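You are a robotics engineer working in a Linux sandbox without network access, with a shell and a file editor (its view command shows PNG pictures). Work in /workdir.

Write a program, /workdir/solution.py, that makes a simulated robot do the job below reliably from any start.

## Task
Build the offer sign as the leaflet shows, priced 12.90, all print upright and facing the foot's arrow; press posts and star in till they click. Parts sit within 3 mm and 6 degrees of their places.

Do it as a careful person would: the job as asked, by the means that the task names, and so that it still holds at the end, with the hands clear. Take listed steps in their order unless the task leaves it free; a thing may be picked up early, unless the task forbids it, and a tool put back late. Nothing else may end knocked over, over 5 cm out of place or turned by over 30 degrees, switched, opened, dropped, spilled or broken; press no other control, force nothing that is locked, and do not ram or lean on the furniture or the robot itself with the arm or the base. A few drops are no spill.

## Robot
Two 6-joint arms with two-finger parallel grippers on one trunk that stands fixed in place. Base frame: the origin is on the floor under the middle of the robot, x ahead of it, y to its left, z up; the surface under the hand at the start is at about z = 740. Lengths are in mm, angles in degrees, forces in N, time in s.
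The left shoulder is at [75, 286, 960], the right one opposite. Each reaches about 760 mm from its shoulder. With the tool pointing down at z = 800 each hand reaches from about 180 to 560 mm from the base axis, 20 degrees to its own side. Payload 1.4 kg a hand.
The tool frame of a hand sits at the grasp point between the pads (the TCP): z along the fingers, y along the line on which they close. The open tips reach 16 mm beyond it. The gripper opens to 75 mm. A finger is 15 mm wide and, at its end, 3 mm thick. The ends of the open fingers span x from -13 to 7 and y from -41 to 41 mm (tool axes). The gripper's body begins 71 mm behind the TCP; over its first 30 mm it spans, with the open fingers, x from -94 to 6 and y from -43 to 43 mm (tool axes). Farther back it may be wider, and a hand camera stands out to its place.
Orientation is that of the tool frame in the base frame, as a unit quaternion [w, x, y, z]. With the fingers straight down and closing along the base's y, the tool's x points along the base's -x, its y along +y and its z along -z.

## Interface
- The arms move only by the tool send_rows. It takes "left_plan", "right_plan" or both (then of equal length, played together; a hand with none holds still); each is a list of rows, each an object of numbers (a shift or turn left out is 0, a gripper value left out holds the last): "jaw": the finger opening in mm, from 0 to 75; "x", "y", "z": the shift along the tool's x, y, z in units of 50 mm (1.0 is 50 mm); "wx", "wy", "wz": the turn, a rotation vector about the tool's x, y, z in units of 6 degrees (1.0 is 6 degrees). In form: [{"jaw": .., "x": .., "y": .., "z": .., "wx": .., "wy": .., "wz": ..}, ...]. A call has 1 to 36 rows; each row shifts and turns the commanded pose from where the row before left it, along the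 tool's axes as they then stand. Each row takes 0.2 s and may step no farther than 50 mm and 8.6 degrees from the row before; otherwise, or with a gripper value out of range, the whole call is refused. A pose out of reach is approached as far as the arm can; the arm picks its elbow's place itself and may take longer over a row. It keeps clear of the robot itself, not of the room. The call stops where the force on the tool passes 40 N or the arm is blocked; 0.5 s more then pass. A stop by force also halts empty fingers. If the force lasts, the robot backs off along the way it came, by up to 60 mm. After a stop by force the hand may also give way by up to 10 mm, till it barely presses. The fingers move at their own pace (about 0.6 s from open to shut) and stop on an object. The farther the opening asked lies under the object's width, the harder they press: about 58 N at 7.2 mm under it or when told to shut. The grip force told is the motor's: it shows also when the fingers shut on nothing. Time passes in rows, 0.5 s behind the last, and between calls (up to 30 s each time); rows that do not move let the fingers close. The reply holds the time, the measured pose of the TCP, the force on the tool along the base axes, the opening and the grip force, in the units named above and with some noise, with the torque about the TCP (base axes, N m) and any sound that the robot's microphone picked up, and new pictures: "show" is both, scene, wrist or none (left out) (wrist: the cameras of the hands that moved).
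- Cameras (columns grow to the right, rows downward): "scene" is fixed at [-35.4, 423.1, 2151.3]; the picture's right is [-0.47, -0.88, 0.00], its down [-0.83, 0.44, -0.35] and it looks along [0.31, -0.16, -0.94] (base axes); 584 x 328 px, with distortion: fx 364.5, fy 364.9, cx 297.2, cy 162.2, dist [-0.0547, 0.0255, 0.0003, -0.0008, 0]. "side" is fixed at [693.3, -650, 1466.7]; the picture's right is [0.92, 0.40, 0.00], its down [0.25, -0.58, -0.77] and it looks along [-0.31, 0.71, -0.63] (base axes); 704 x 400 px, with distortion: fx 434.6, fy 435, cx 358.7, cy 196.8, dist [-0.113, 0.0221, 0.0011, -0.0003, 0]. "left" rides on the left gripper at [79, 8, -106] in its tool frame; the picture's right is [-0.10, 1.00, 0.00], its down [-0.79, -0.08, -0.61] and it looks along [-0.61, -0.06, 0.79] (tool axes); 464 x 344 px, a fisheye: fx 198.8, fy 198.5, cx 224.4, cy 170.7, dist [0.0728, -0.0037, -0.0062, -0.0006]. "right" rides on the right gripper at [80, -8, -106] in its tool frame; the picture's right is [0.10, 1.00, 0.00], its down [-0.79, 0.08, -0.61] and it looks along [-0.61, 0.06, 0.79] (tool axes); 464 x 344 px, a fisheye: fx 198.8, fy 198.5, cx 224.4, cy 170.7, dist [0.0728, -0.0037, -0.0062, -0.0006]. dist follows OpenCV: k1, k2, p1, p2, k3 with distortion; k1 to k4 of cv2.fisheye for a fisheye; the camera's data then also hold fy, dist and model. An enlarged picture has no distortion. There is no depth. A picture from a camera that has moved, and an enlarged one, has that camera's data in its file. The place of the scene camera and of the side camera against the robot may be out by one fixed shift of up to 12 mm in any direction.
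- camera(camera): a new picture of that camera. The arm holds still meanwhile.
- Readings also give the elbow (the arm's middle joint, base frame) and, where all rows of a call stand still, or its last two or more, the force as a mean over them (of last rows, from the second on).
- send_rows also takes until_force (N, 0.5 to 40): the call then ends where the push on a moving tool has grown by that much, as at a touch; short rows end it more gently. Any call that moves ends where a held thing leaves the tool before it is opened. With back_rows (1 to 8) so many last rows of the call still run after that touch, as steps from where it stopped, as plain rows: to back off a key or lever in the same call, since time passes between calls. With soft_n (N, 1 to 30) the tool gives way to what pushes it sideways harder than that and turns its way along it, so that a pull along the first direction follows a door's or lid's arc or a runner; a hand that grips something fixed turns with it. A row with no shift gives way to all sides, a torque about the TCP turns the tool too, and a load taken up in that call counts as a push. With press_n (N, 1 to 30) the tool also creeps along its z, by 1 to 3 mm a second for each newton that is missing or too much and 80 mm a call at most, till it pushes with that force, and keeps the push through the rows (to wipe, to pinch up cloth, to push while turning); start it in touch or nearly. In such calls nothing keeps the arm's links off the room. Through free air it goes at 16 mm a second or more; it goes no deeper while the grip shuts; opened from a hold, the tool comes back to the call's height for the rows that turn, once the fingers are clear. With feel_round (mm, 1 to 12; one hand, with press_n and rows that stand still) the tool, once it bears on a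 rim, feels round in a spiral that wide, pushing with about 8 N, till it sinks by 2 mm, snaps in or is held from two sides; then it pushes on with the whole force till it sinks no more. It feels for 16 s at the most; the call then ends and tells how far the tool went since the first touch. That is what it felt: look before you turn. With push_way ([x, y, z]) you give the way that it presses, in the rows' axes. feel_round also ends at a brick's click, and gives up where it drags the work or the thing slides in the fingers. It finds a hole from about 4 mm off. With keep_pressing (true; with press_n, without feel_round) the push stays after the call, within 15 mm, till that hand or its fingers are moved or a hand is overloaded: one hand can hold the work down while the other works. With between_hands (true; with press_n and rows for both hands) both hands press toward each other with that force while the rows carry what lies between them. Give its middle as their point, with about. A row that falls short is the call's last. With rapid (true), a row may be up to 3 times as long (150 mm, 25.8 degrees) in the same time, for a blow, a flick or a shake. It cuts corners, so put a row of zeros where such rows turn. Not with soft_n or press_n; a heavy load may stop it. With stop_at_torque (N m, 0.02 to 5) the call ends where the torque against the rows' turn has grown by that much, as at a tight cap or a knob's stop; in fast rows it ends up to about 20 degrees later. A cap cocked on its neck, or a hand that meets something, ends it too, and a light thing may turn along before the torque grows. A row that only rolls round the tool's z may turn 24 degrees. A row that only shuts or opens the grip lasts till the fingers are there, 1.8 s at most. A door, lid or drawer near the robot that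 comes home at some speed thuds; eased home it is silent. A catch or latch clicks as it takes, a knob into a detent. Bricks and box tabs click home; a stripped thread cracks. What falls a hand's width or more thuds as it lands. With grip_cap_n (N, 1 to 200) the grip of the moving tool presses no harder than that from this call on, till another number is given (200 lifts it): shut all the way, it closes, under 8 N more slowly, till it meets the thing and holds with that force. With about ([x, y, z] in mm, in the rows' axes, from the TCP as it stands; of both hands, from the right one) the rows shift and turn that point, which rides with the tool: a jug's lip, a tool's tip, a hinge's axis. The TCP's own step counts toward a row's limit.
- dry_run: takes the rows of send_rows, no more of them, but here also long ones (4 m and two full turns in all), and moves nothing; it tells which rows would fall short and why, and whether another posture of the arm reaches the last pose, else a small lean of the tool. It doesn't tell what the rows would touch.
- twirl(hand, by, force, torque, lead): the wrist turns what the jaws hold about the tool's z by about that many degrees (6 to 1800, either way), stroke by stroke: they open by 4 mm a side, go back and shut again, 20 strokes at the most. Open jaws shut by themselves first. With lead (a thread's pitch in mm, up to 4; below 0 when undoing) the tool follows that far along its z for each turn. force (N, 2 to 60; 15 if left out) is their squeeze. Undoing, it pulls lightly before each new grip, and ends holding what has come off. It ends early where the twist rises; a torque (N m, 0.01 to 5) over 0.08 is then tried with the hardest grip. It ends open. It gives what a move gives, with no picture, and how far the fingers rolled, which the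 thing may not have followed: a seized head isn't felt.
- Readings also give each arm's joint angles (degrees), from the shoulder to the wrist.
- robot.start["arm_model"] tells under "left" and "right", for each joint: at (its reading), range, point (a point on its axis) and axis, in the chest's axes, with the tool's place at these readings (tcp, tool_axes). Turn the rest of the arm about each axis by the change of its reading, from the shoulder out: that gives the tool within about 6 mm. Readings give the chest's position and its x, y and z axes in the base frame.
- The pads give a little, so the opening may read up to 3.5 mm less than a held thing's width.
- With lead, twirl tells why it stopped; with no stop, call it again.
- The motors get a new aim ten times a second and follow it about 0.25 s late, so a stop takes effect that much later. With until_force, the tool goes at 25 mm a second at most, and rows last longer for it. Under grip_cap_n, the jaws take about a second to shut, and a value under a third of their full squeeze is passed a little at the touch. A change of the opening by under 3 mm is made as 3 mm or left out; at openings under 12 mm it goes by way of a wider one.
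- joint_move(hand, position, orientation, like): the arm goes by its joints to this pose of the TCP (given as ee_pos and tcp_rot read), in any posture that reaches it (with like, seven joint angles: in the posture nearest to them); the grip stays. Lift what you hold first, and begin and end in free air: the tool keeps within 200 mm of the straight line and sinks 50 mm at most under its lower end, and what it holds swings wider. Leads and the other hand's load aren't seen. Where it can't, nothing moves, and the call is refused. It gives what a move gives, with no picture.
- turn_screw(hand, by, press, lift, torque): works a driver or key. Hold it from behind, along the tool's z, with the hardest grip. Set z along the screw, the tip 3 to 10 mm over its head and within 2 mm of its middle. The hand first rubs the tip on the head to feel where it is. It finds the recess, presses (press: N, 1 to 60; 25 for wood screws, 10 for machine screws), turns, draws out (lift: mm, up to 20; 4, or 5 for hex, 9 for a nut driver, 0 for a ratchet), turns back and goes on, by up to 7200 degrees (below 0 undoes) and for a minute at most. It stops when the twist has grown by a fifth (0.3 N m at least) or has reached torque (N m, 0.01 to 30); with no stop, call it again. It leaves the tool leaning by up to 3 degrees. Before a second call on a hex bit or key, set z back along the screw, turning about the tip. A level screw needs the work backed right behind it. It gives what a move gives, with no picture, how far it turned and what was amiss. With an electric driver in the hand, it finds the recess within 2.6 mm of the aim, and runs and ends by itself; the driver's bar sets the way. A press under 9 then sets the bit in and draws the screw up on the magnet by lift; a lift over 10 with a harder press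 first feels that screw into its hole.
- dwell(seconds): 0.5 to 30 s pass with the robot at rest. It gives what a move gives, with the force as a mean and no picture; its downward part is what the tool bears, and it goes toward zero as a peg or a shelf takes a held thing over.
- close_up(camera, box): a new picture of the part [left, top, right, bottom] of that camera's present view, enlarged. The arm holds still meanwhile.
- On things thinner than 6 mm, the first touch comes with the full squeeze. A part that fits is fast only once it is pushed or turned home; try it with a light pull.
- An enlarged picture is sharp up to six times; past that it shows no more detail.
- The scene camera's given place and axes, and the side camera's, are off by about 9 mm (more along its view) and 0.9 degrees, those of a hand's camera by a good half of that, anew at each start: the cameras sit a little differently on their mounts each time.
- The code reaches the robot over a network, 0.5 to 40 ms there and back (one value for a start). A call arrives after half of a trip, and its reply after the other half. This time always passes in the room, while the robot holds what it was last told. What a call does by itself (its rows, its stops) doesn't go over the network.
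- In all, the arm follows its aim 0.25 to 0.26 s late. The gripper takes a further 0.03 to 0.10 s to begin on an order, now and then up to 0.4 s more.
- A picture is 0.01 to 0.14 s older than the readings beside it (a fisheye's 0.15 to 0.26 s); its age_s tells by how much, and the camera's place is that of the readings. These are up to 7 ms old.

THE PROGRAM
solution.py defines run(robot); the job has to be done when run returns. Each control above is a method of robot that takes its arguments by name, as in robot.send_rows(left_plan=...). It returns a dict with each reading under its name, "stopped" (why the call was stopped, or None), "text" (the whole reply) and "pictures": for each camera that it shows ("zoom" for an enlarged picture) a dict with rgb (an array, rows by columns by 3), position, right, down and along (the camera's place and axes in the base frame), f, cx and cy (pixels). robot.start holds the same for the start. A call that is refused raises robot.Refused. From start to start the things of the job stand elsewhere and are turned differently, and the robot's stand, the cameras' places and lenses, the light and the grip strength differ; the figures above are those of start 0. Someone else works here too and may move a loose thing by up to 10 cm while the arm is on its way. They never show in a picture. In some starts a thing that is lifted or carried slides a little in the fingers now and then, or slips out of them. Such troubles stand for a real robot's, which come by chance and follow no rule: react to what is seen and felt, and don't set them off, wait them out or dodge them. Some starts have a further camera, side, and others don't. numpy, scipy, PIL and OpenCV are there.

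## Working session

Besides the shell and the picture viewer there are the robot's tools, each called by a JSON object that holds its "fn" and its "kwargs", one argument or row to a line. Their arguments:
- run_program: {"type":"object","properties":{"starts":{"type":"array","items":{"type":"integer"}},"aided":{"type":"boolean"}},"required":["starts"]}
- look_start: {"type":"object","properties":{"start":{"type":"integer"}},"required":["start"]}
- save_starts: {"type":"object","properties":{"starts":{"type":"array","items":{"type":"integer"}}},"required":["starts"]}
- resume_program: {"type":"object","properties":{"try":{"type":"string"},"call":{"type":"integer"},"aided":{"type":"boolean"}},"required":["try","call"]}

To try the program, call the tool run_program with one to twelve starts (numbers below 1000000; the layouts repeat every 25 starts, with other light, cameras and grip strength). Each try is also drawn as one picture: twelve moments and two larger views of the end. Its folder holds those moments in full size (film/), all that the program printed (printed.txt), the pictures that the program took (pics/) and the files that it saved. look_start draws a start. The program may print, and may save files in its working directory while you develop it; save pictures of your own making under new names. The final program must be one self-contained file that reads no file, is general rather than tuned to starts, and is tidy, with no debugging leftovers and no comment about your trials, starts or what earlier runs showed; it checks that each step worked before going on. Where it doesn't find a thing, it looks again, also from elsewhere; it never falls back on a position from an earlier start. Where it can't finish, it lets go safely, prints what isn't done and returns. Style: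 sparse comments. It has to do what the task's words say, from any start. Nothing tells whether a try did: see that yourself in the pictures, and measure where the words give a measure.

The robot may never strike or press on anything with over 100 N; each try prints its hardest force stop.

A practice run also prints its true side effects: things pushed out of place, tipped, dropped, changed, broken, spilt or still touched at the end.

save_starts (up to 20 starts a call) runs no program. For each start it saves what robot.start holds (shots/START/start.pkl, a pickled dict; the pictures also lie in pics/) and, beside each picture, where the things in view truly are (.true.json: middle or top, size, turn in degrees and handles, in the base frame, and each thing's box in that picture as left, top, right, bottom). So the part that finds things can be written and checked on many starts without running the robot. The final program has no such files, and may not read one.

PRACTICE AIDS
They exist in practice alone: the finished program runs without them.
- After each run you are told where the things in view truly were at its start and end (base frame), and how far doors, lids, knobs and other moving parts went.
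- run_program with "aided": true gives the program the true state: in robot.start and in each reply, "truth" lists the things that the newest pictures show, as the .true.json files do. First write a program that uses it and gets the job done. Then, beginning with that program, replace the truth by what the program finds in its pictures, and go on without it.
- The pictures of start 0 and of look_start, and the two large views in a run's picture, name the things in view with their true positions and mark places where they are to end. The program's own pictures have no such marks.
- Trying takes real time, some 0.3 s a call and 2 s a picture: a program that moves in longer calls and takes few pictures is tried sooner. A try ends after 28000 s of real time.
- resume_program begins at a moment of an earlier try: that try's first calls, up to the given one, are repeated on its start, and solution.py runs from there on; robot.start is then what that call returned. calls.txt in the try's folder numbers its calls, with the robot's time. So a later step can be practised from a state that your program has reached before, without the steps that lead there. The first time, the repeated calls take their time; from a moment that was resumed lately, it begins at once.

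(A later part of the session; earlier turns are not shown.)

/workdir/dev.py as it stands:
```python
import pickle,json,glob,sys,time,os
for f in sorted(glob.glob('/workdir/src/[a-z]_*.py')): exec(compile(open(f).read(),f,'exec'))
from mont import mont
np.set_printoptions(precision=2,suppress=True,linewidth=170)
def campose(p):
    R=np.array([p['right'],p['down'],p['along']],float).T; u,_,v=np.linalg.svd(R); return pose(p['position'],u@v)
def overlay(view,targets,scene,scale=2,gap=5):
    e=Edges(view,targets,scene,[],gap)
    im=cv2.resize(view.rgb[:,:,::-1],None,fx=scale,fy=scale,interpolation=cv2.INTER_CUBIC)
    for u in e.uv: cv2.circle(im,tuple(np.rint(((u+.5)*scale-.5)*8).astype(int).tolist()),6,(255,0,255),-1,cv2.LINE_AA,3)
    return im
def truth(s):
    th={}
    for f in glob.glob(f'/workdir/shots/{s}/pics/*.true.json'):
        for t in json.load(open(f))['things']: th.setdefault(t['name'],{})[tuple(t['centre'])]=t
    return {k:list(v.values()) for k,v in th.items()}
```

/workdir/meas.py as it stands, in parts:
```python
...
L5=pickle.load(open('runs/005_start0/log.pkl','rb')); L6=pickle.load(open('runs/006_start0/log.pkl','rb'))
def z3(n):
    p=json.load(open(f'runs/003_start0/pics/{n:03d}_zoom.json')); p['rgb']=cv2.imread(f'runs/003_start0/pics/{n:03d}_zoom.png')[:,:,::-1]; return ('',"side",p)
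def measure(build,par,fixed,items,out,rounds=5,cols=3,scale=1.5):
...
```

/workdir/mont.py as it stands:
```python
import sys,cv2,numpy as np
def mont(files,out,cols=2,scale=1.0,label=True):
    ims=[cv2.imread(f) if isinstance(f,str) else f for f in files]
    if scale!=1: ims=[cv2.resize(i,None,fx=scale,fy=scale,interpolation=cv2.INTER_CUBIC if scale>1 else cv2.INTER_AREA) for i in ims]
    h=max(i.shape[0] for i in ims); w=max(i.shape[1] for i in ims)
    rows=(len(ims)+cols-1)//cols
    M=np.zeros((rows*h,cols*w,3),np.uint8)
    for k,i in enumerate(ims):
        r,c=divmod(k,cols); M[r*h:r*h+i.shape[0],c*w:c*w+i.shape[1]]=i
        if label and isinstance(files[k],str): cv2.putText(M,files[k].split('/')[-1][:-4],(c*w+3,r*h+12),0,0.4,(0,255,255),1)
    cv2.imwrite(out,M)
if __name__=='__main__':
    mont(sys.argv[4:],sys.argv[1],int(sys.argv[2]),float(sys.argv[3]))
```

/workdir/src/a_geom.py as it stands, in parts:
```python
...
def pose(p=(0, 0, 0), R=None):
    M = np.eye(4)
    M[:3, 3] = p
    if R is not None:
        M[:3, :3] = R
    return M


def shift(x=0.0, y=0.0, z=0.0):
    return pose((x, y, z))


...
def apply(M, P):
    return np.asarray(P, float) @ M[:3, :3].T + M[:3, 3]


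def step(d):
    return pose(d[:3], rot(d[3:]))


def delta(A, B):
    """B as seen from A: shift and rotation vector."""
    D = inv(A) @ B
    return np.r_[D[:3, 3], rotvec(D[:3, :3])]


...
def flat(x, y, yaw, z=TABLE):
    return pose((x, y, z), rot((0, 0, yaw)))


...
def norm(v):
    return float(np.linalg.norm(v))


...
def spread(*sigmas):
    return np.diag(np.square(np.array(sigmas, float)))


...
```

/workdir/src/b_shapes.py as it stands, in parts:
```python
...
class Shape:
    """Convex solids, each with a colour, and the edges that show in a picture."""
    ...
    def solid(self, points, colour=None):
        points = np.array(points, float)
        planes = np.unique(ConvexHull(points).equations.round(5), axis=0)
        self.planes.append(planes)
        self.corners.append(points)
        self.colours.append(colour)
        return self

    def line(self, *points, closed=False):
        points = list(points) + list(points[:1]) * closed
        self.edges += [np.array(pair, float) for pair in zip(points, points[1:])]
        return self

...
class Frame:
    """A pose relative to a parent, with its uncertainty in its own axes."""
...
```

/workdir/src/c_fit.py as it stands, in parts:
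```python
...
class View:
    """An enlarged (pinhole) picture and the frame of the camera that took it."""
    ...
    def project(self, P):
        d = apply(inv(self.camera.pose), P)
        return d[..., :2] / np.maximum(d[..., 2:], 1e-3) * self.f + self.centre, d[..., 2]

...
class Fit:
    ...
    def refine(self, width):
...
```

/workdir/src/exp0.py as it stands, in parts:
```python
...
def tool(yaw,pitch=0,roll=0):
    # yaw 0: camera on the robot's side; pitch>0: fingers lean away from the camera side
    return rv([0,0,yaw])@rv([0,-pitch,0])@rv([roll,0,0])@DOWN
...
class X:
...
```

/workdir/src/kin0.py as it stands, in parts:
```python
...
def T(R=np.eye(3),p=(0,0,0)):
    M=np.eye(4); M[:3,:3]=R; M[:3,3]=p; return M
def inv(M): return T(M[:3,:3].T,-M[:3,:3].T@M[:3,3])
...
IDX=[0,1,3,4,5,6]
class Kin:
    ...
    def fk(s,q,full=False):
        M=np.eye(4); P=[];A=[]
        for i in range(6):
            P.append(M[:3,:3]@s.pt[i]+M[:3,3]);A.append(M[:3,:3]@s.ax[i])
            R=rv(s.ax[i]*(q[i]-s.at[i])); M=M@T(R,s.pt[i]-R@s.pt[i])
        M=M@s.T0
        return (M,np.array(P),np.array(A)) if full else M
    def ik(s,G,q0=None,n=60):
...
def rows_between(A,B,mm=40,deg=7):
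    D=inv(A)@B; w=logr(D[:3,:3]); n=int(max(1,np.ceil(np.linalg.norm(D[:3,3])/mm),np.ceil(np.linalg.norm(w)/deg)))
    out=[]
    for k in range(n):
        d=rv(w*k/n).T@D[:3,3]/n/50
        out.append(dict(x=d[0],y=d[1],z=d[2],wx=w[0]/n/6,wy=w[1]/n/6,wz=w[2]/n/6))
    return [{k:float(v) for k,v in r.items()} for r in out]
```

View /workdir/v/a.png

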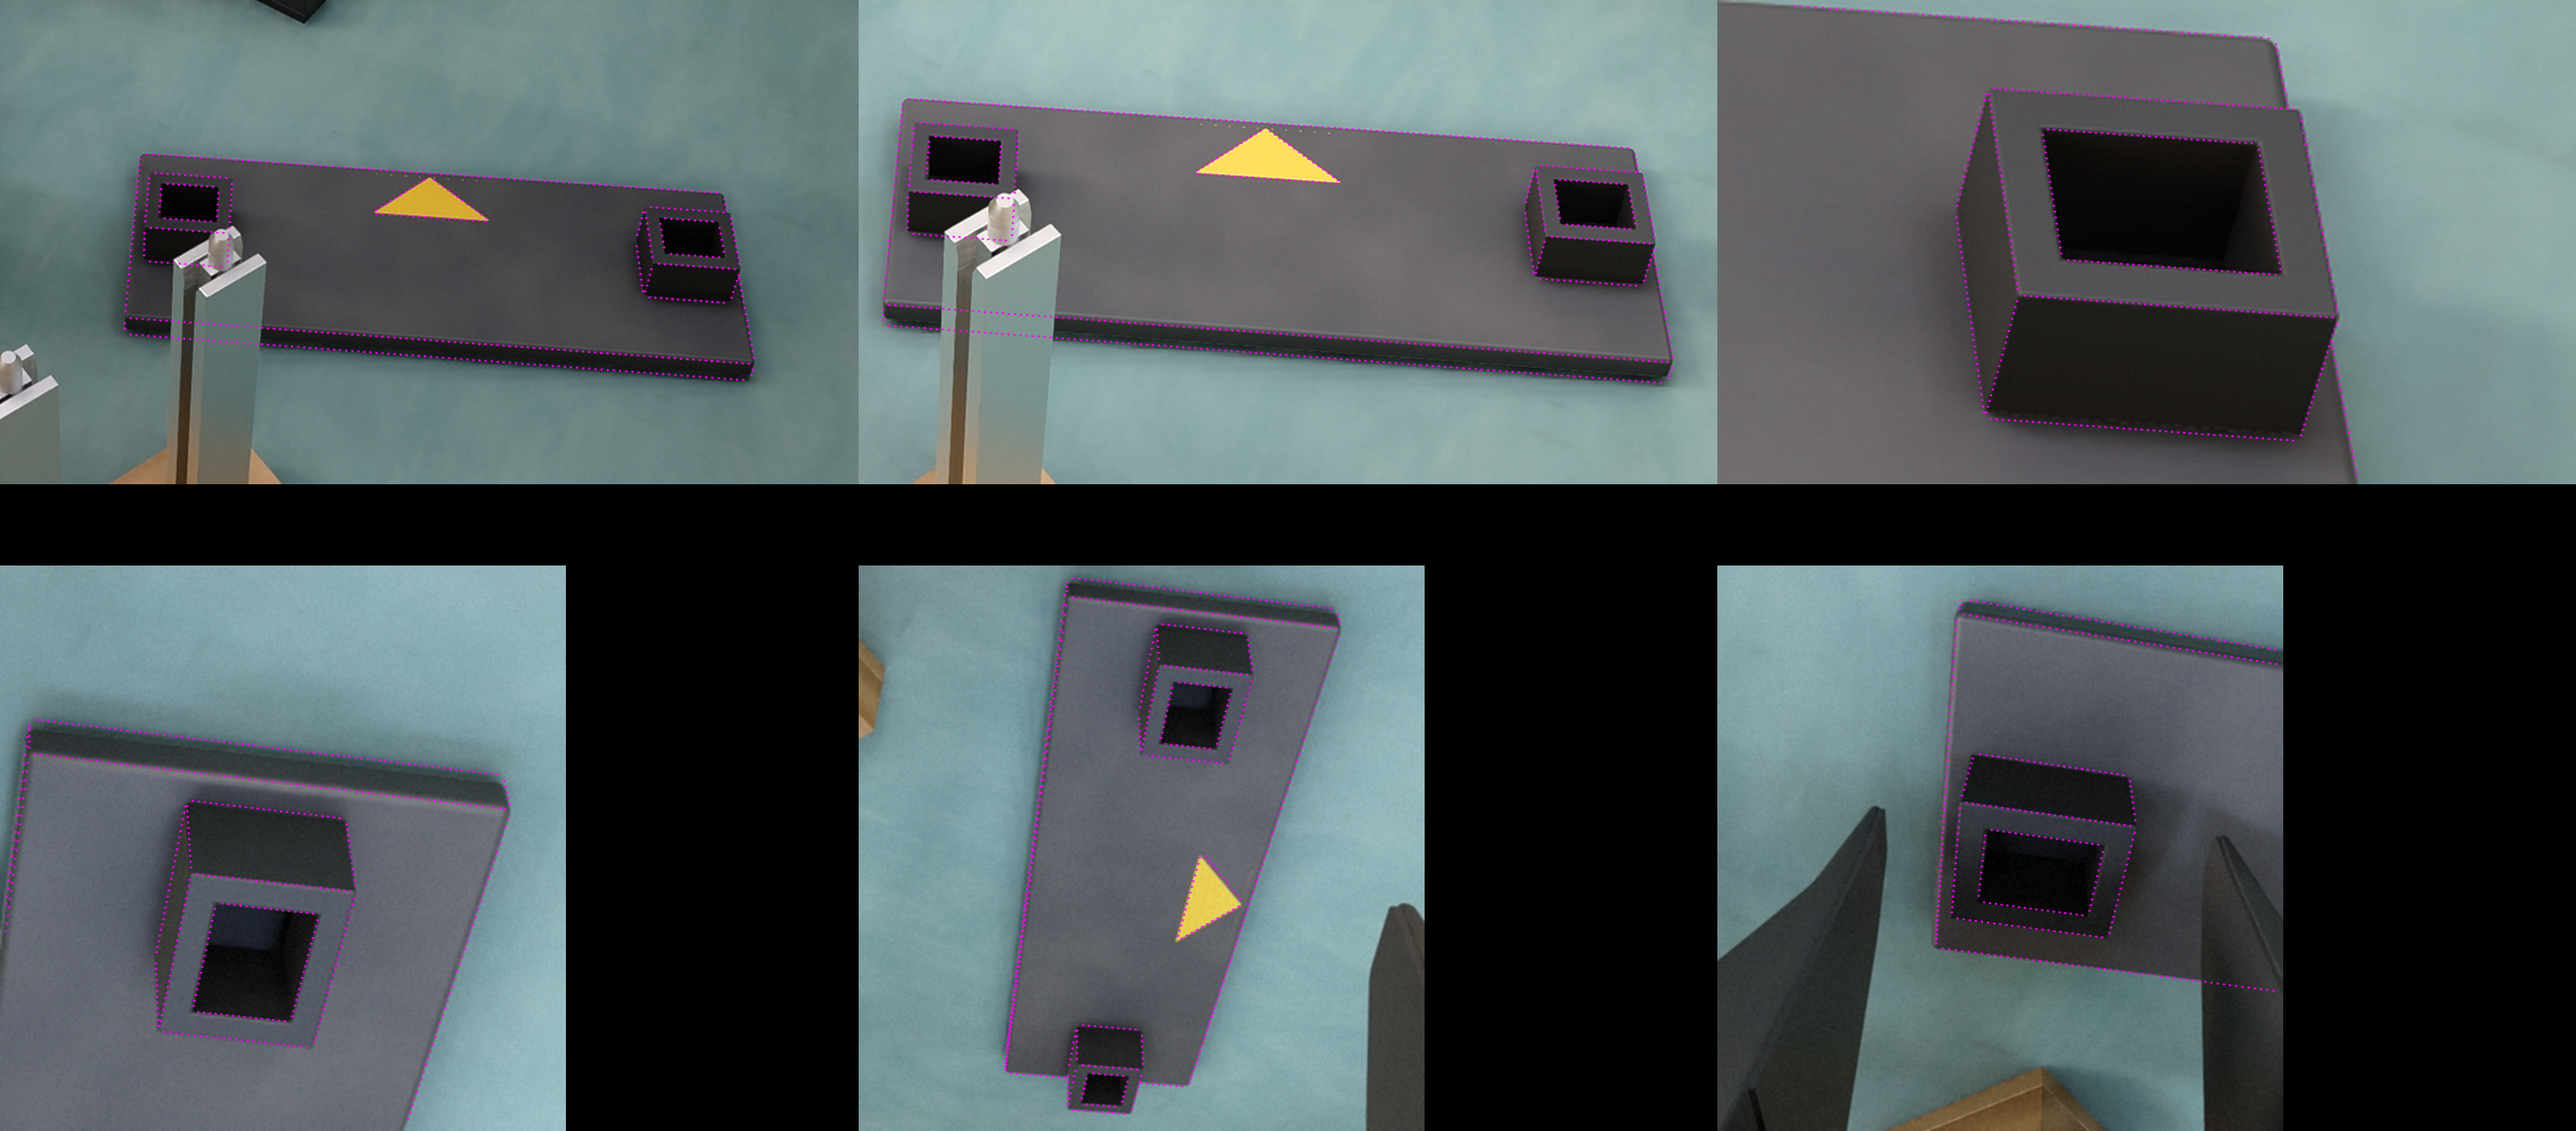

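View /workdir/v/c.png

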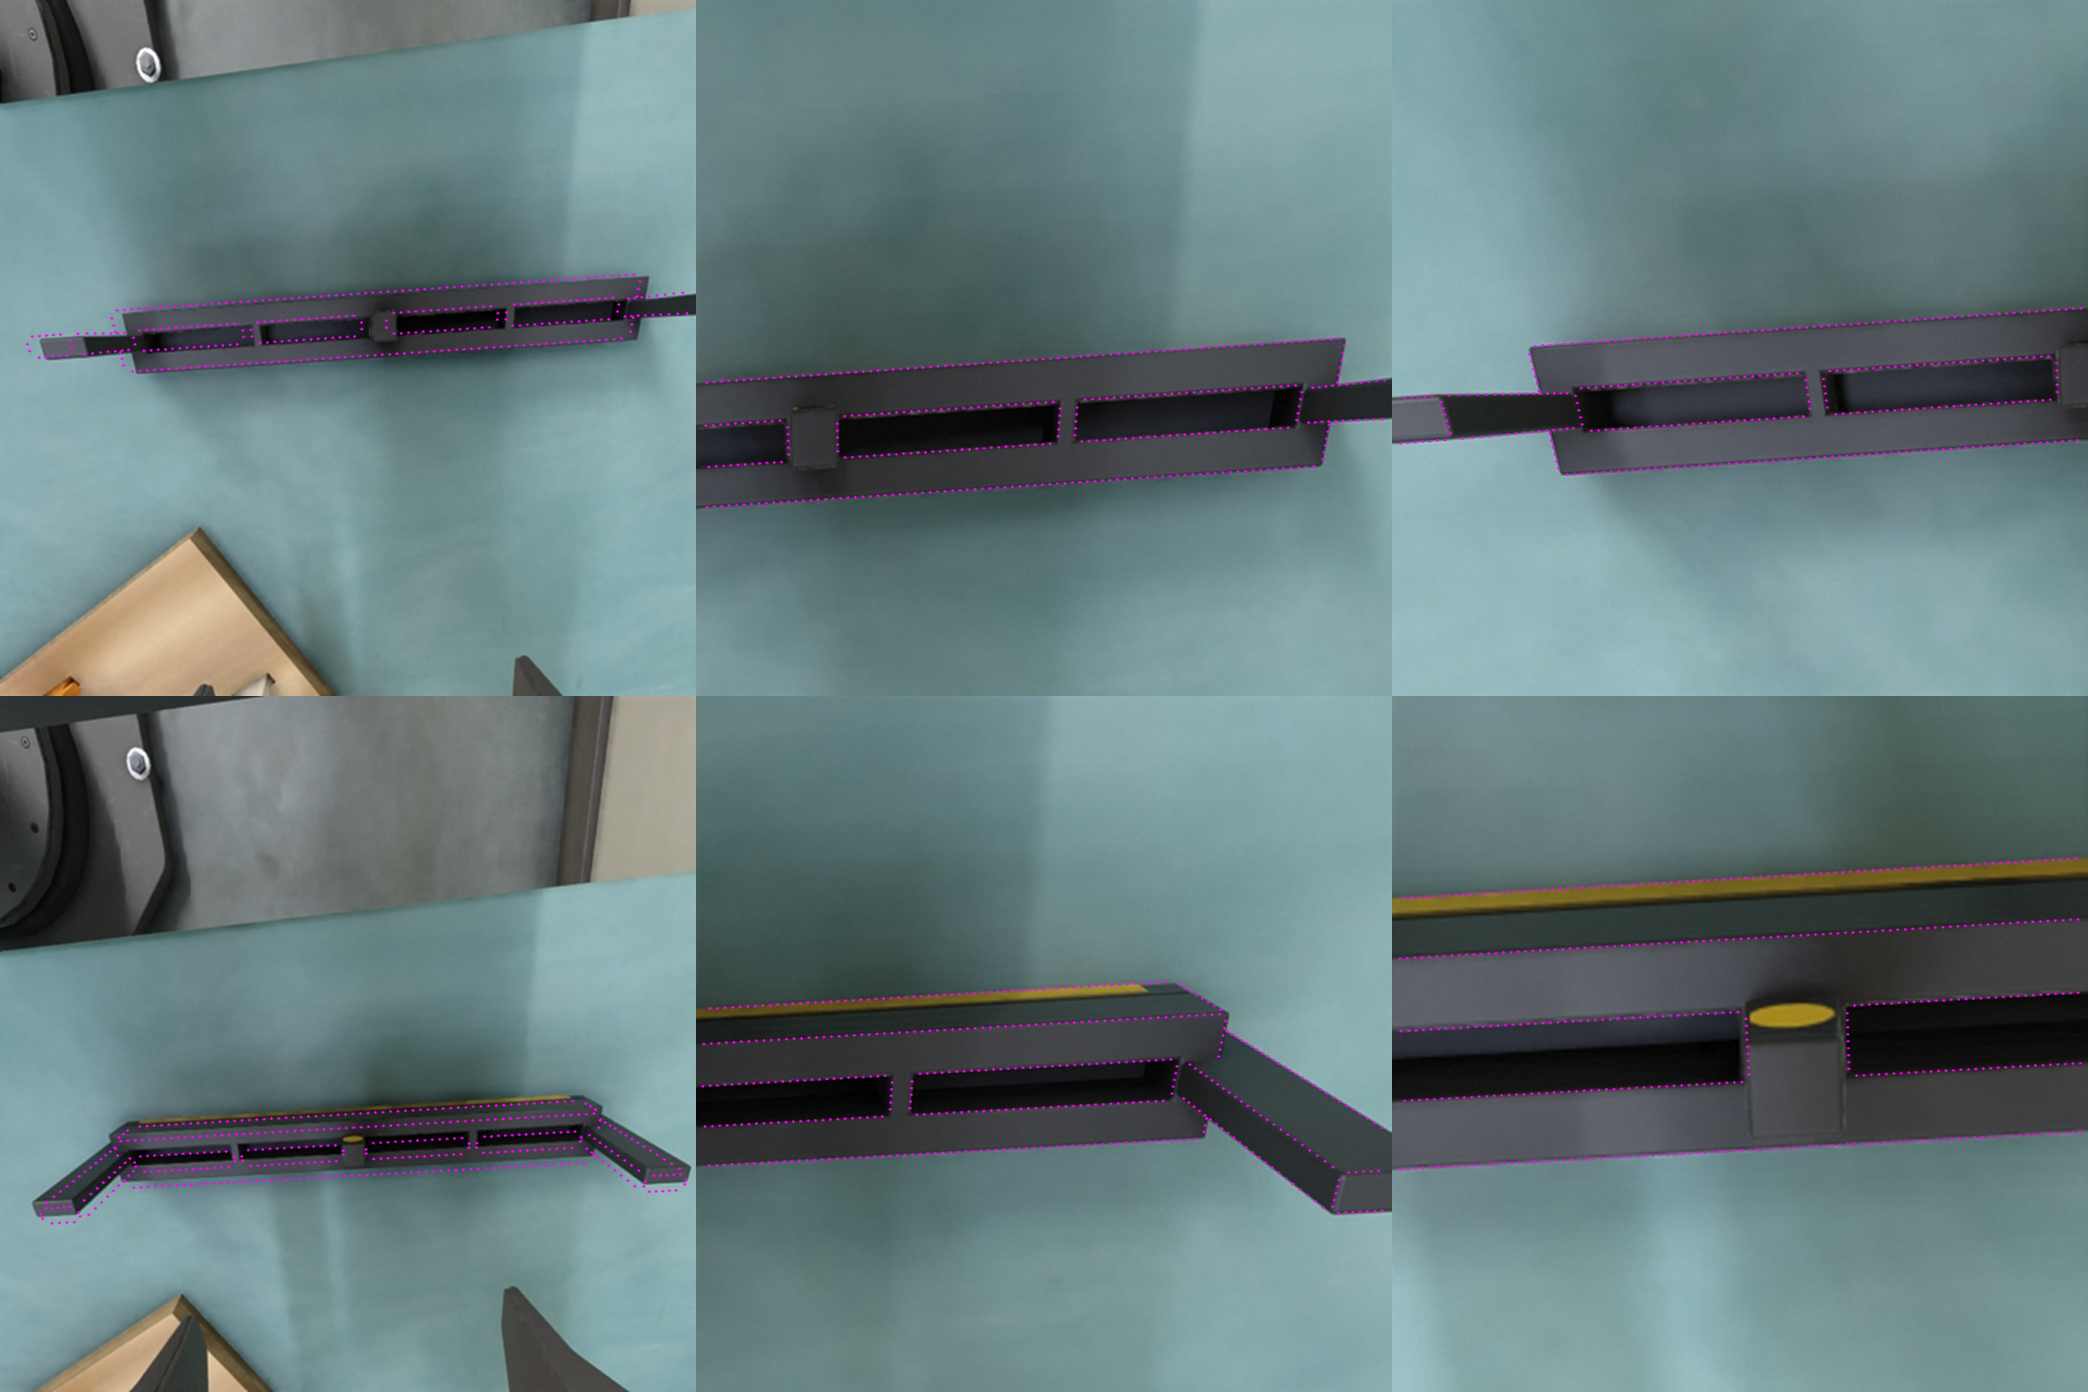

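```bash
cd /workdir; cat > meas2.py <<'E'
from meas import *
A=flat(521.2,-326.6,-121,748); B=flat(562.6,-258,-121,748)
measure(post,dict(a=12,b=9,h=185,g=3.25,fl=5,w=5,base=22),['h','base'],[(z3(8),[A,B]),(L5[10],[A,B]),(L5[11],[A,B]),(L5[26],[A,B]),(L5[27],[A,B])],'v/a.png',scale=.75)
M=[flat(409,253,-62,748)]
measure(star,dict(zc=47,R=34,r=26,ta=15,tz=20),['R'],[(L5[18],M)],'v/b.png',cols=1,scale=1.3)
mont(['v/a.png','v/b.png'],'v/c.png',1)
E
python3 meas2.py
```

```text
  support (426, 0.6229773877371777) rms 0.47
  support (0, 0.0) rms 0.66
  support (0, 0.0) rms 0.51
{'a': (11.77, 0.05), 'b': (8.8, 0.04), 'g': (3.01, 0.02), 'fl': (4.53, 0.02), 'w': (5.72, 0.1)}
  support (192, 0.19831094522463566) rms 0.8
{'zc': (52.24, 0.54), 'r': (26.21, 0.25), 'ta': (15.41, 0.32), 'tz': (19.71, 0.98)}
```

View /workdir/v/c.png

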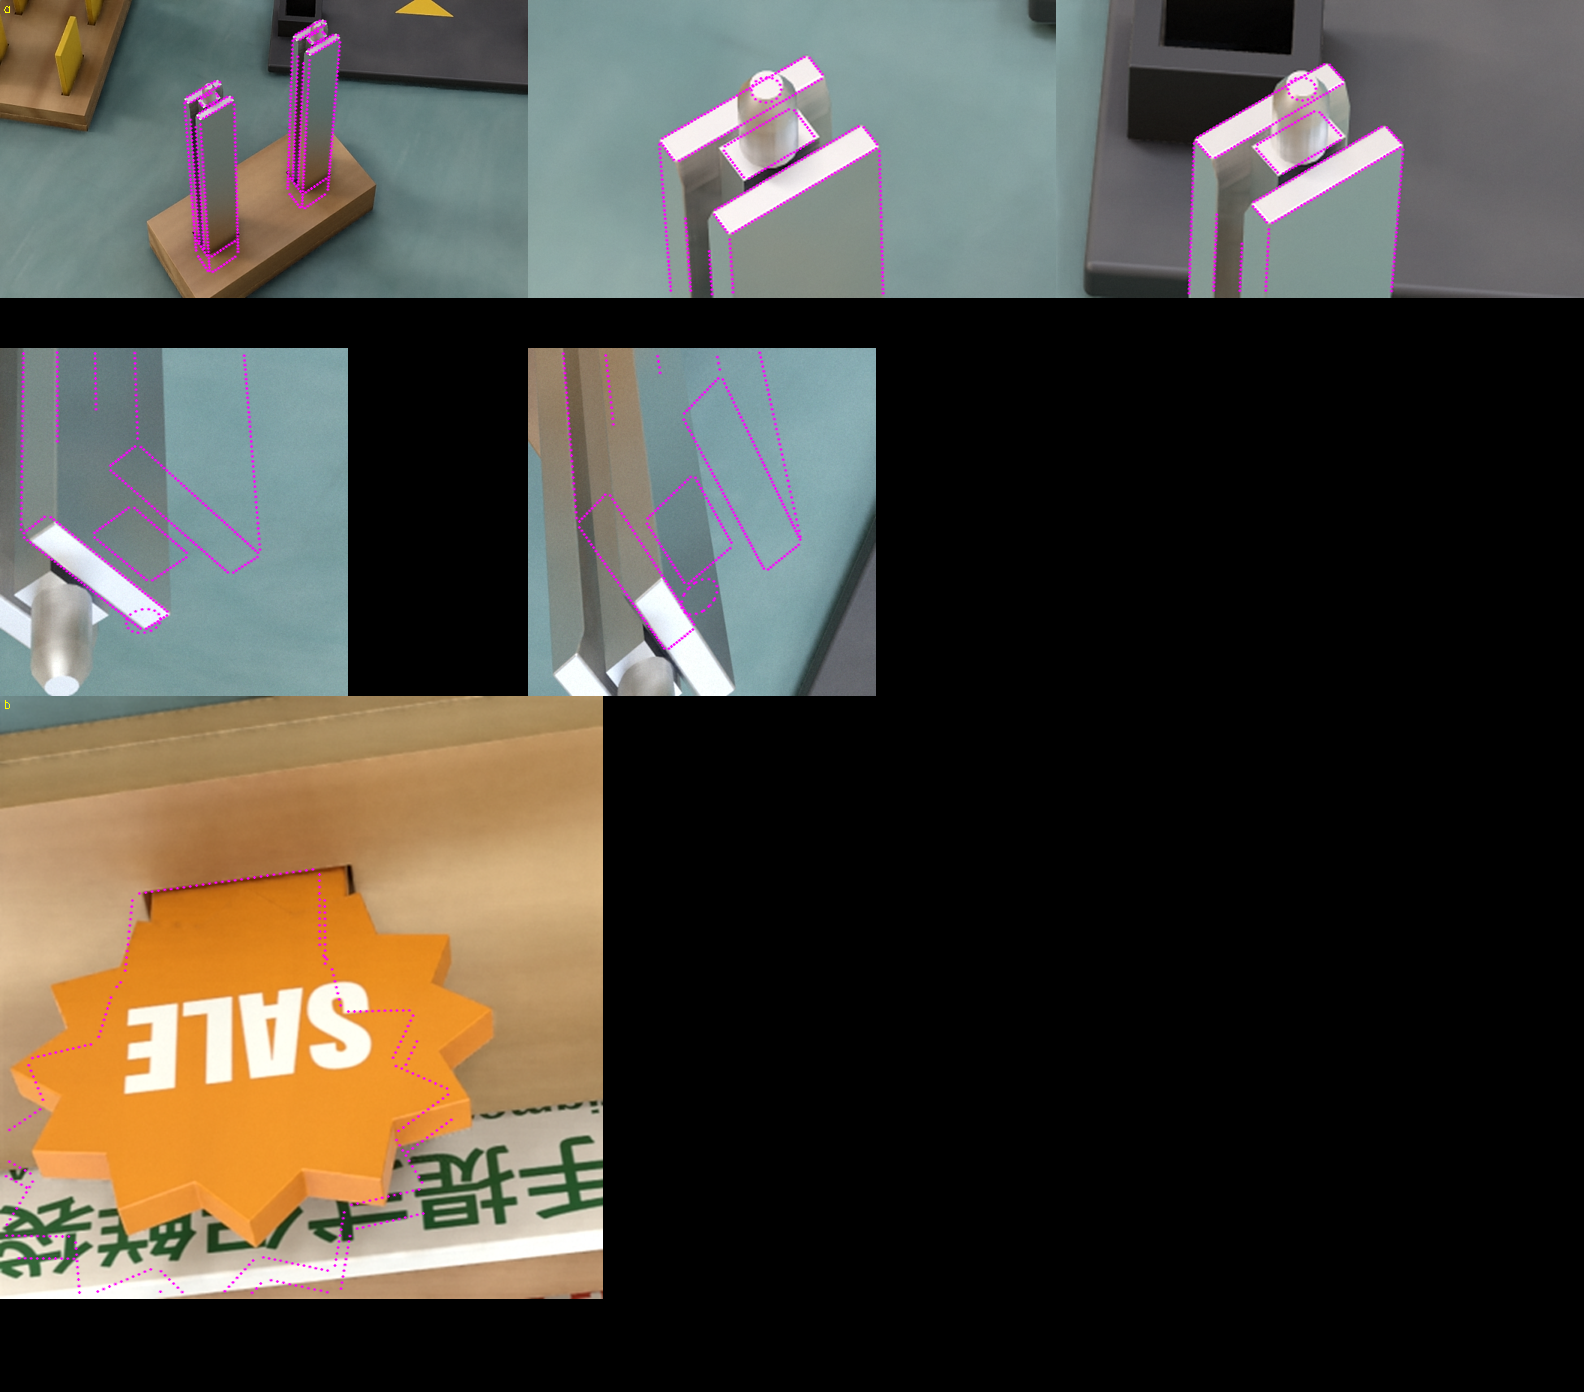

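```bash
cd /workdir; cat src/kin0.py src/exp0.py > solution.py; cat >> solution.py <<'E'
def run(robot):
    x=X(robot); rng=np.random.default_rng(int(robot.start['left_ee_pos'][0]*10))
    def snap(h,box,tag):
        r=robot.close_up(camera=h,box=box); x.log.append((tag,h,r['pictures']['zoom'],{k:v for k,v in x.r.items() if k not in('pictures','text')}))
    def qm(h): return np.array(x.r[h+'_joint angles'])[IDX]
    def goq(h,q,**kw):
        K=x.K[h]; q0=K.ik(x.C[h],qm(h))[0]; n=int(np.abs(q-q0).max()/3)+2; rows=[]
        for i in range(1,n+1):
            G=K.fk(q0+(q-q0)*i/n); rows+=rows_between(x.C[h],G,49,8.5); x.C[h]=G
        rows+=[{}]*4; rows[0].update(kw)
        while rows: x.r=robot.send_rows(**{h+'_plan':rows[:36]}); rows=rows[36:]
    park=np.array([-40,5,95,75,90,0.])
    for h in('left','right'): goq(h,park)
    for h,sg in(('left',1),('right',-1)):
        K=x.K[h]; n=0
        goq(h,K.ik(T(tool(0),(330,sg*200,1000)))[0])
        for w in(75,40,8):
            goq(h,qm(h),jaw=w); snap(h,[130,90,320,280],'finger')
        goq(h,qm(h),jaw=75)
        while n<18:
            p=np.array([rng.uniform(280,540),sg*rng.uniform(-20,380),rng.uniform(890,1000)])
            if sg<0 and p[0]>420: p[2]=rng.uniform(1010,1040)
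            G=T(tool(rng.uniform(-130,130),rng.uniform(-20,50),rng.uniform(-25,25)),p)
            q,e=K.ik(G,qm(h))
            if e>.2 or q[2]<28 or q[3]>85 or abs(q[5])>112: continue
            q0=qm(h); ps=[K.fk(q0+(q-q0)*t)[:3,3] for t in np.linspace(0,1,10)]
            if any(a[2]<880 or(sg<0 and a[0]>420 and a[2]<1000) for a in ps): continue
            goq(h,q); snap(h,[40,60,410,200],'cal'); n+=1
        goq(h,K.ik(T(tool(0),(330,sg*200,1020)))[0]); goq(h,park)
    pickle.dump((x.log,{k:v for k,v in robot.start.items() if k!='pictures'}),open('log.pkl','wb'))
E
```

```text
(no output)
```

{"fn": "run_program", "kwargs": {
  "starts": [0,5,10],
  "aided": true
}}

```text
start 0: the program ran to its end; ended at 329 s after 107 calls; force stops 0; side effects: none; picture: runs/008_start0/film.png
truly, at the start (base frame, mm): sign foot middle [600.0, -85.0, 757.0], turned -161.0 degrees; name slat middle [457.0, 279.0, 769.0], turned -62.0 degrees; header slat middle [506.0, 306.0, 769.0], turned -62.0 degrees; price cassette middle [270.0, 434.0, 778.0], turned -92.0 degrees; figure nine tile middle [259.0, -129.0, 780.0], turned -76.0 degrees; figure one tile middle [293.0, -265.0, 780.0], turned -76.0 degrees; figure zero tile middle [321.0, -113.0, 780.0], turned -76.0 degrees; figure two tile middle [338.0, -181.0, 780.0], turned -76.0 degrees; top rail middle [384.0, 67.0, 749.0], turned -12.0 degrees; sign post middle [521.0, -327.0, 846.0], turned -121.0 degrees; sign post middle [563.0, -258.0, 846.0], turned -121.0 degrees; sale star middle [409.0, 253.0, 788.0], turned -62.0 degrees; figure five tile middle [276.0, -197.0, 780.0], turned -76.0 degrees; figure seven tile middle [355.0, -249.0, 780.0], turned -76.0 degrees; tile block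 middle [307.0, -189.0, 751.0], turned -76.0 degrees; post block middle [542.0, -292.0, 757.0], turned -121.0 degrees
truly, at the end (base frame, mm): sign foot middle [600.0, -85.0, 757.0], turned -161.0 degrees; name slat middle [457.0, 279.0, 769.0], turned -62.0 degrees; header slat middle [506.0, 306.0, 769.0], turned -62.0 degrees; price cassette middle [270.0, 434.0, 778.0], turned -92.0 degrees; figure nine tile middle [259.0, -129.0, 780.0], turned -76.0 degrees; figure one tile middle [293.0, -265.0, 780.0], turned -76.0 degrees; figure zero tile middle [321.0, -113.0, 780.0], turned -76.0 degrees; figure two tile middle [338.0, -181.0, 780.0], turned -76.0 degrees; top rail middle [384.0, 67.0, 749.0], turned -12.0 degrees; sign post middle [521.0, -327.0, 846.0], turned -121.0 degrees; sign post middle [563.0, -258.0, 846.0], turned -121.0 degrees; sale star middle [409.0, 253.0, 788.0], turned -62.0 degrees; end cap middle [299.0, -632.0, 751.0], turned -178.0 degrees; end cap middle [359.0, -632.0, 751.0], turned -178.0 degrees; figure seven tile middle [355.0, -249.0, 780.0], turned -76.0 degrees; figure five tile middle [276.0, -197.0, 780.0], turned -76.0 degrees

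start 5: the program ran to its end; ended at 301 s after 104 calls; force stops 0; side effects: none; picture: runs/008_start5/film.png
truly, at the start (base frame, mm): sign foot middle [340.0, 16.0, 757.0], turned 43.0 degrees; name slat middle [480.0, 297.0, 769.0], turned -100.0 degrees; header slat middle [535.0, 288.0, 769.0], turned -100.0 degrees; price cassette middle [239.0, 313.0, 778.0], turned -96.0 degrees; figure nine tile middle [307.0, -181.0, 780.0], turned -105.0 degrees; figure one tile middle [270.0, -317.0, 780.0], turned -105.0 degrees; figure zero tile middle [369.0, -198.0, 780.0], turned -105.0 degrees; figure two tile middle [350.0, -266.0, 780.0], turned -105.0 degrees; top rail middle [555.0, -90.0, 749.0], turned 100.0 degrees; sign post middle [695.0, -253.0, 846.0], turned -64.0 degrees; sign post middle [659.0, -181.0, 846.0], turned -64.0 degrees; sale star middle [426.0, 306.0, 788.0], turned -100.0 degrees; figure five tile middle [288.0, -249.0, 780.0], turned -105.0 degrees; tile block middle [319.0, -257.0, 751.0], turned -105.0 degrees; figure seven tile middle [332.0, -333.0, 780.0], turned -105.0 degrees; slat block middle [480.0, 297.0, 750.0], turned -100.0 degrees
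truly, at the end (base frame, mm): sign foot middle [340.0, 16.0, 757.0], turned 43.0 degrees; name slat middle [480.0, 297.0, 769.0], turned -100.0 degrees; header slat middle [535.0, 288.0, 769.0], turned -100.0 degrees; price cassette middle [239.0, 313.0, 778.0], turned -96.0 degrees; figure nine tile middle [307.0, -181.0, 780.0], turned -105.0 degrees; figure one tile middle [270.0, -317.0, 780.0], turned -105.0 degrees; figure zero tile middle [369.0, -198.0, 780.0], turned -105.0 degrees; figure two tile middle [350.0, -266.0, 780.0], turned -105.0 degrees; top rail middle [555.0, -90.0, 749.0], turned 100.0 degrees; sign post middle [695.0, -253.0, 846.0], turned -64.0 degrees; sign post middle [659.0, -181.0, 846.0], turned -64.0 degrees; sale star middle [426.0, 306.0, 788.0], turned -100.0 degrees; figure seven tile middle [332.0, -333.0, 780.0], turned -105.0 degrees; figure five tile middle [288.0, -249.0, 780.0], turned -105.0 degrees; tile block middle [319.0, -257.0, 751.0], turned -105.0 degrees; end cap middle [299.0, -682.0, 751.0], turned -178.0 degrees

start 10: the program ran to its end; ended at 335 s after 112 calls; force stops 0; side effects: none; picture: runs/008_start10/film.png
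truly, at the start (base frame, mm): sign foot middle [545.0, 202.0, 757.0], turned 86.0 degrees; name slat middle [387.0, 280.0, 769.0], turned -92.0 degrees; header slat middle [442.0, 278.0, 769.0], turned -92.0 degrees; price cassette middle [278.0, 302.0, 778.0], turned -89.0 degrees; figure nine tile middle [295.0, -160.0, 780.0], turned -78.0 degrees; figure one tile middle [324.0, -297.0, 780.0], turned -78.0 degrees; figure zero tile middle [357.0, -146.0, 780.0], turned -78.0 degrees; figure two tile middle [372.0, -215.0, 780.0], turned -78.0 degrees; top rail middle [496.0, -155.0, 749.0], turned 77.0 degrees; sign post middle [623.0, -336.0, 846.0], turned -102.0 degrees; sign post middle [640.0, -258.0, 846.0], turned -102.0 degrees; sale star middle [332.0, 282.0, 788.0], turned -92.0 degrees; figure five tile middle [309.0, -228.0, 780.0], turned -78.0 degrees; tile block middle [341.0, -222.0, 751.0], turned -78.0 degrees; slat block middle [387.0, 280.0, 750.0], turned -92.0 degrees; figure seven tile middle [387.0, -283.0, 780.0], turned -78.0 degrees
truly, at the end (base frame, mm): sign foot middle [545.0, 202.0, 757.0], turned 86.0 degrees; name slat middle [387.0, 280.0, 769.0], turned -92.0 degrees; header slat middle [442.0, 278.0, 769.0], turned -92.0 degrees; price cassette middle [278.0, 302.0, 778.0], turned -89.0 degrees; figure nine tile middle [295.0, -160.0, 780.0], turned -78.0 degrees; figure one tile middle [324.0, -297.0, 780.0], turned -78.0 degrees; figure zero tile middle [357.0, -146.0, 780.0], turned -78.0 degrees; figure two tile middle [372.0, -215.0, 780.0], turned -78.0 degrees; top rail middle [496.0, -155.0, 749.0], turned 77.0 degrees; sign post middle [623.0, -336.0, 846.0], turned -102.0 degrees; sign post middle [640.0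, -258.0, 846.0], turned -102.0 degrees; sale star middle [332.0, 282.0, 788.0], turned -92.0 degrees; figure seven tile middle [387.0, -283.0, 780.0], turned -78.0 degrees; end cap middle [299.0, -682.0, 751.0], turned -178.0 degrees; figure five tile middle [309.0, -228.0, 780.0], turned -78.0 degrees; end cap middle [359.0, -682.0, 751.0], turned -178.0 degrees
```

```bash
cd /workdir; ls runs | tail -3; python3 - <<'E'
from dev import *
ims=[]
for d in sorted(glob.glob('runs/*'))[-3:]:
    L,st=pickle.load(open(d+'/log.pkl','rb'))
    ims+=[L[k][2]['rgb'][:,:,::-1].copy() for k in (0,2,5,30)]
mont(ims,'v/a.png',4,.85)
E
```

```text
008_start0
008_start10
008_start5
```

View /workdir/v/a.png

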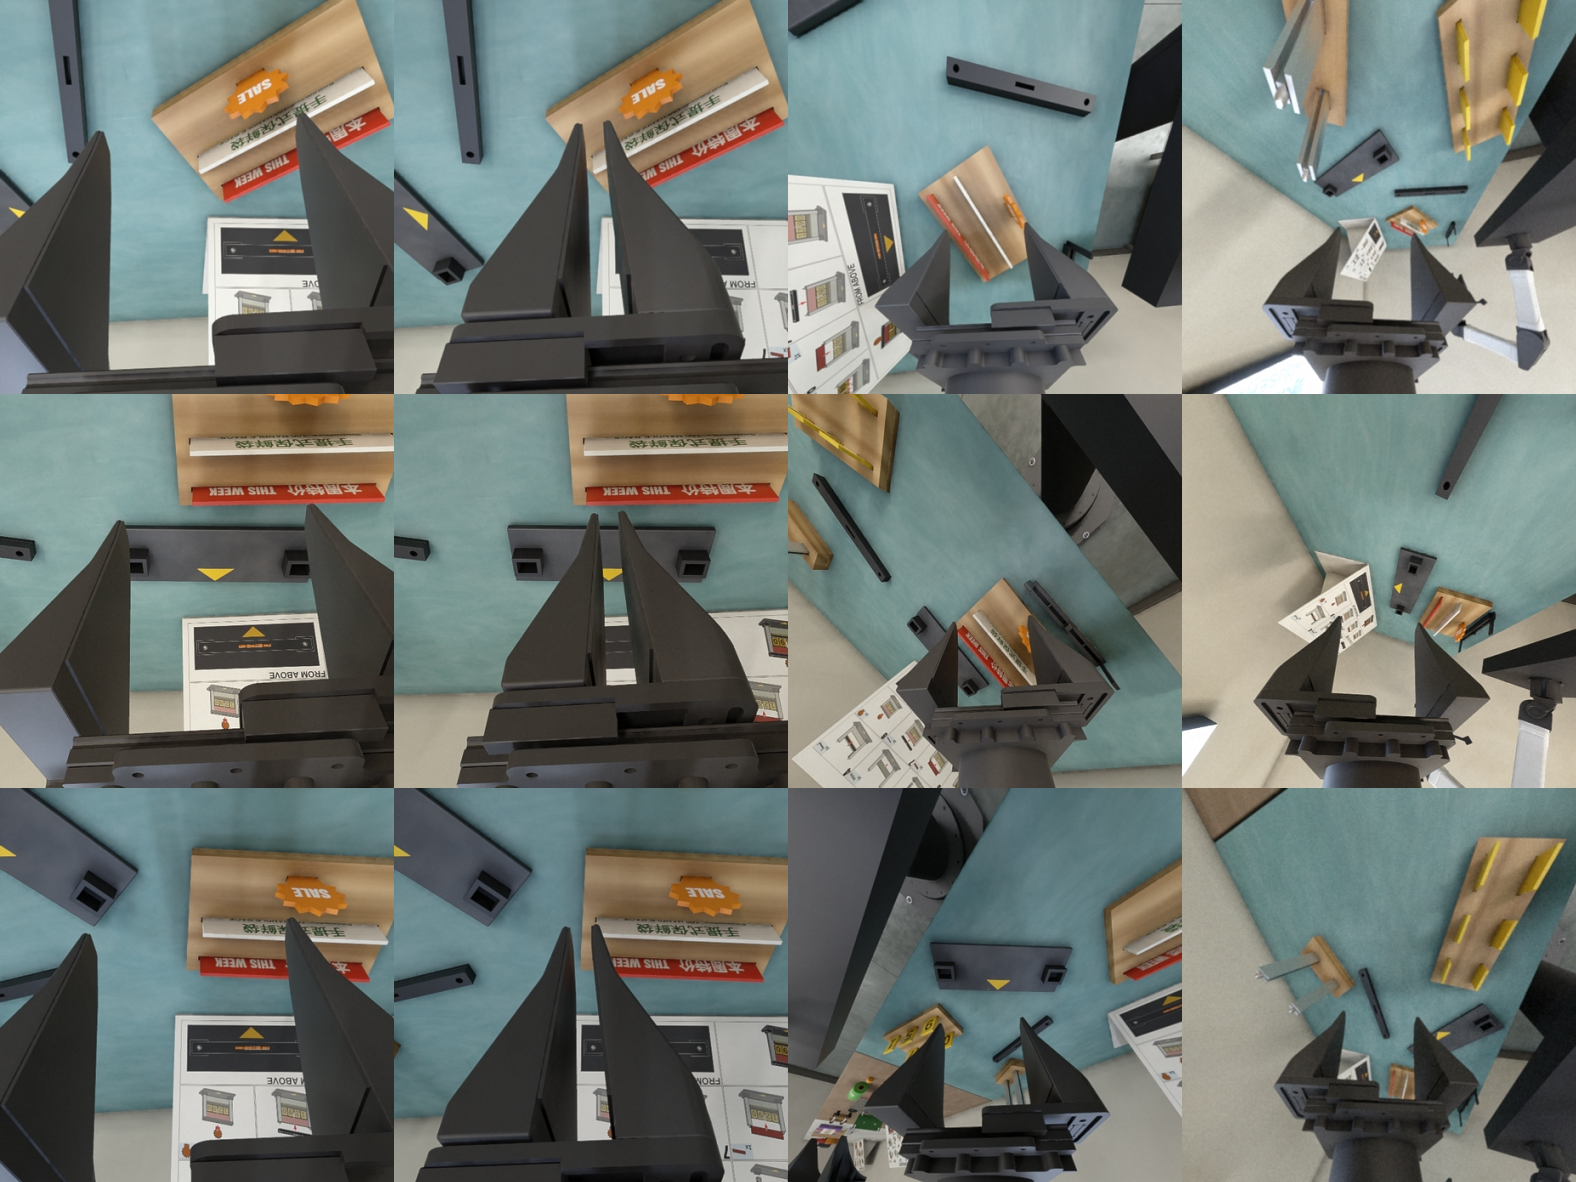

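```bash
cd /workdir; cat > meas3.py <<'E'
from meas import *
from scipy.spatial.transform import Rotation as Rot
def rpose(r,h):
    q=r[h+'_tcp_rot']; return pose(r[h+'_ee_pos'],Rot.from_quat([q[1],q[2],q[3],q[0]]).as_matrix())
def finger(side,xa,xc,zt,yt,xk,yk,zk,xo,yo,xi,yi,xm,ym,xj,xn):
    s=Shape(); f=lambda *P:[(x,y*side,z) for x,y,z in P]
    A,B,C,D=(xa,0,zt),(xa,yt,zt),(xc,0,zt),(xc,yt,zt); K=(xk,yk,zk); O=(xo,yo,-50); J=(xj,0,zk); I=(xi,yi,-50); M=(xm,0,zk); N=(xn,ym,-25)
    s.solid(f(A,B,C,D,K,J,M,(xm,yk-1,zk))); s.solid(f(K,J,M,(xm,yk-1,zk),N,O,I,(xn,yi+1,-50),(xn,yo-2,-50)))
    s.line(*f(O,K,B,A,J,I)).line(*f(A,C,M,N)).line(*f(B,D,C))
    return s
par=dict(xa=5,xc=-4,zt=16,yt=2.5,xk=5,yk=7,zk=-4,xo=5,yo=26,xi=5,yi=1,xm=-20,ym=0,xj=5,xn=-38)
fixed=['zt','xa']
items=[]
for d in sorted(glob.glob('runs/008*')):
    L,st=pickle.load(open(d+'/log.pkl','rb'))
    for h in('left','right'):
        E=[e for e in L if e[0]=='finger' and e[1]==h]
        cam=Frame('cam',inv(rpose(E[0][3],h))@campose(E[0][2]),cov=spread(4,4,4,.5,.5,.5)); jobs=[]
        for e,w in zip(E,(75,40,8)):
            w=e[3][h+'_gripper_width']
            jobs.append((View(e[2],cam),[Frame('f',shift(y=s*w/2)) for s in(1,-1)]))
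        items.append((cam,cam.local.copy(),jobs))
names=[k for k in par if k not in fixed]
for it in range(14):
    S=[finger(s,**par) for s in(1,-1)]; A=np.zeros((len(names),)*2); b=np.zeros(len(names))
    E0=[np.array(x.edges) for x in S]; dE=[[(np.array(finger(s,**{**par,k:par[k]+.01}).edges)-E0[i])/.01 for k in names] for i,s in enumerate((1,-1))]
    for cam,nom,jobs in items:
        Js=[];Jp=[];W=[];Ms=[]
        for v,fr in jobs:
            for f,x in zip(fr,S): f.shape=x
        if it in(0,2,5): cam.local=nom; Fit(jobs[:1],jobs[0][1],[cam],1000)
        for v,fr in jobs:
            keep=cam.local; cov=cam.cov; cam.cov=spread(*[1e-3]*6)
            F=Fit([(v,fr)],fr,[cam],0); F.refine(4 if it<7 else 1.5); cam.cov=cov; cam.local=keep; e=F.sets[0]
            rows=np.zeros((len(e.P),len(names)))
            for i,(P,w) in enumerate(zip(e.P,e.who)):
                p=apply(inv(fr[w].pose),P); a=E0[w][:,0]; d=E0[w][:,1]-a; t=np.clip(((p-a)*d).sum(1)/(d*d).sum(1),0,1)
                k=np.linalg.norm(a+t[:,None]*d-p,axis=1).argmin()
                mv=np.array([x[k,0]*(1-t[k])+x[k,1]*t[k] for x in dE[w]])
                rows[i]=(v.project(P+.01*mv)[0]-v.project(P)[0])@e.normal[i]/.01
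            Js.append(e.J);Jp.append(rows);W.append(F.weights);Ms.append(F.miss)
        J,Jp,w,m=map(np.concatenate,(Js,Jp,W,Ms)); P=np.linalg.inv(cam.cov)
        C=np.linalg.inv((J.T*w)@J+P); B=(Jp.T*w)@J; g=J.T@(w*m)-P@delta(nom,cam.local)
        A+=(Jp.T*w)@Jp-B@C@B.T; b+=Jp.T@(w*m)-B@C@g
        cam.tmp=(C,B,g)
        if it==13: print(w.mean().round(2),np.sqrt((w*m*m).sum()/w.sum()).round(2),cam.local[:3,3]-nom[:3,3],delta(nom,cam.local)[3:])
    C=np.linalg.inv(A+np.eye(len(names))*2); d=C@b
    for k,v in zip(names,d): par[k]+=v
    for cam,_,_ in items: Cc,B,g=cam.tmp; cam.local=cam.local@step(Cc@(g-B.T@d))
print({k:round(float(v),2) for k,v in par.items()})
mont([overlay(v,fr,fr,1.15)[100:] for cam,_,jobs in items[2:4] for v,fr in jobs],'v/a.png',3)
E
python3 meas3.py
```

```text
0.83 0.5 [-3.45 -2.01  4.24] [ 0.15 -0.18  0.24]
0.83 0.5 [ 3.23 -0.22 -0.71] [0.16 0.28 0.03]
0.81 0.5 [-1.22 -8.08 -3.66] [-0.01  0.15  0.02]
0.8 0.57 [-3.72 -1.    4.07] [-0.35 -0.16 -0.1 ]
0.85 0.57 [-0.93  3.18  9.87] [-0.35  0.21 -0.45]
0.8 0.52 [ 2.88 -1.73 -3.94] [-0.48 -0.43  0.1 ]
{'xa': 5.0, 'xc': -7.31, 'zt': 16.0, 'yt': 2.8, 'xk': 5.01, 'yk': 7.32, 'zk': -10.08, 'xo': 5.47, 'yo': 23.62, 'xi': 4.97, 'yi': 3.23, 'xm': -25.93, 'ym': 2.21, 'xj': 8.46, 'xn': -45.36}
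```

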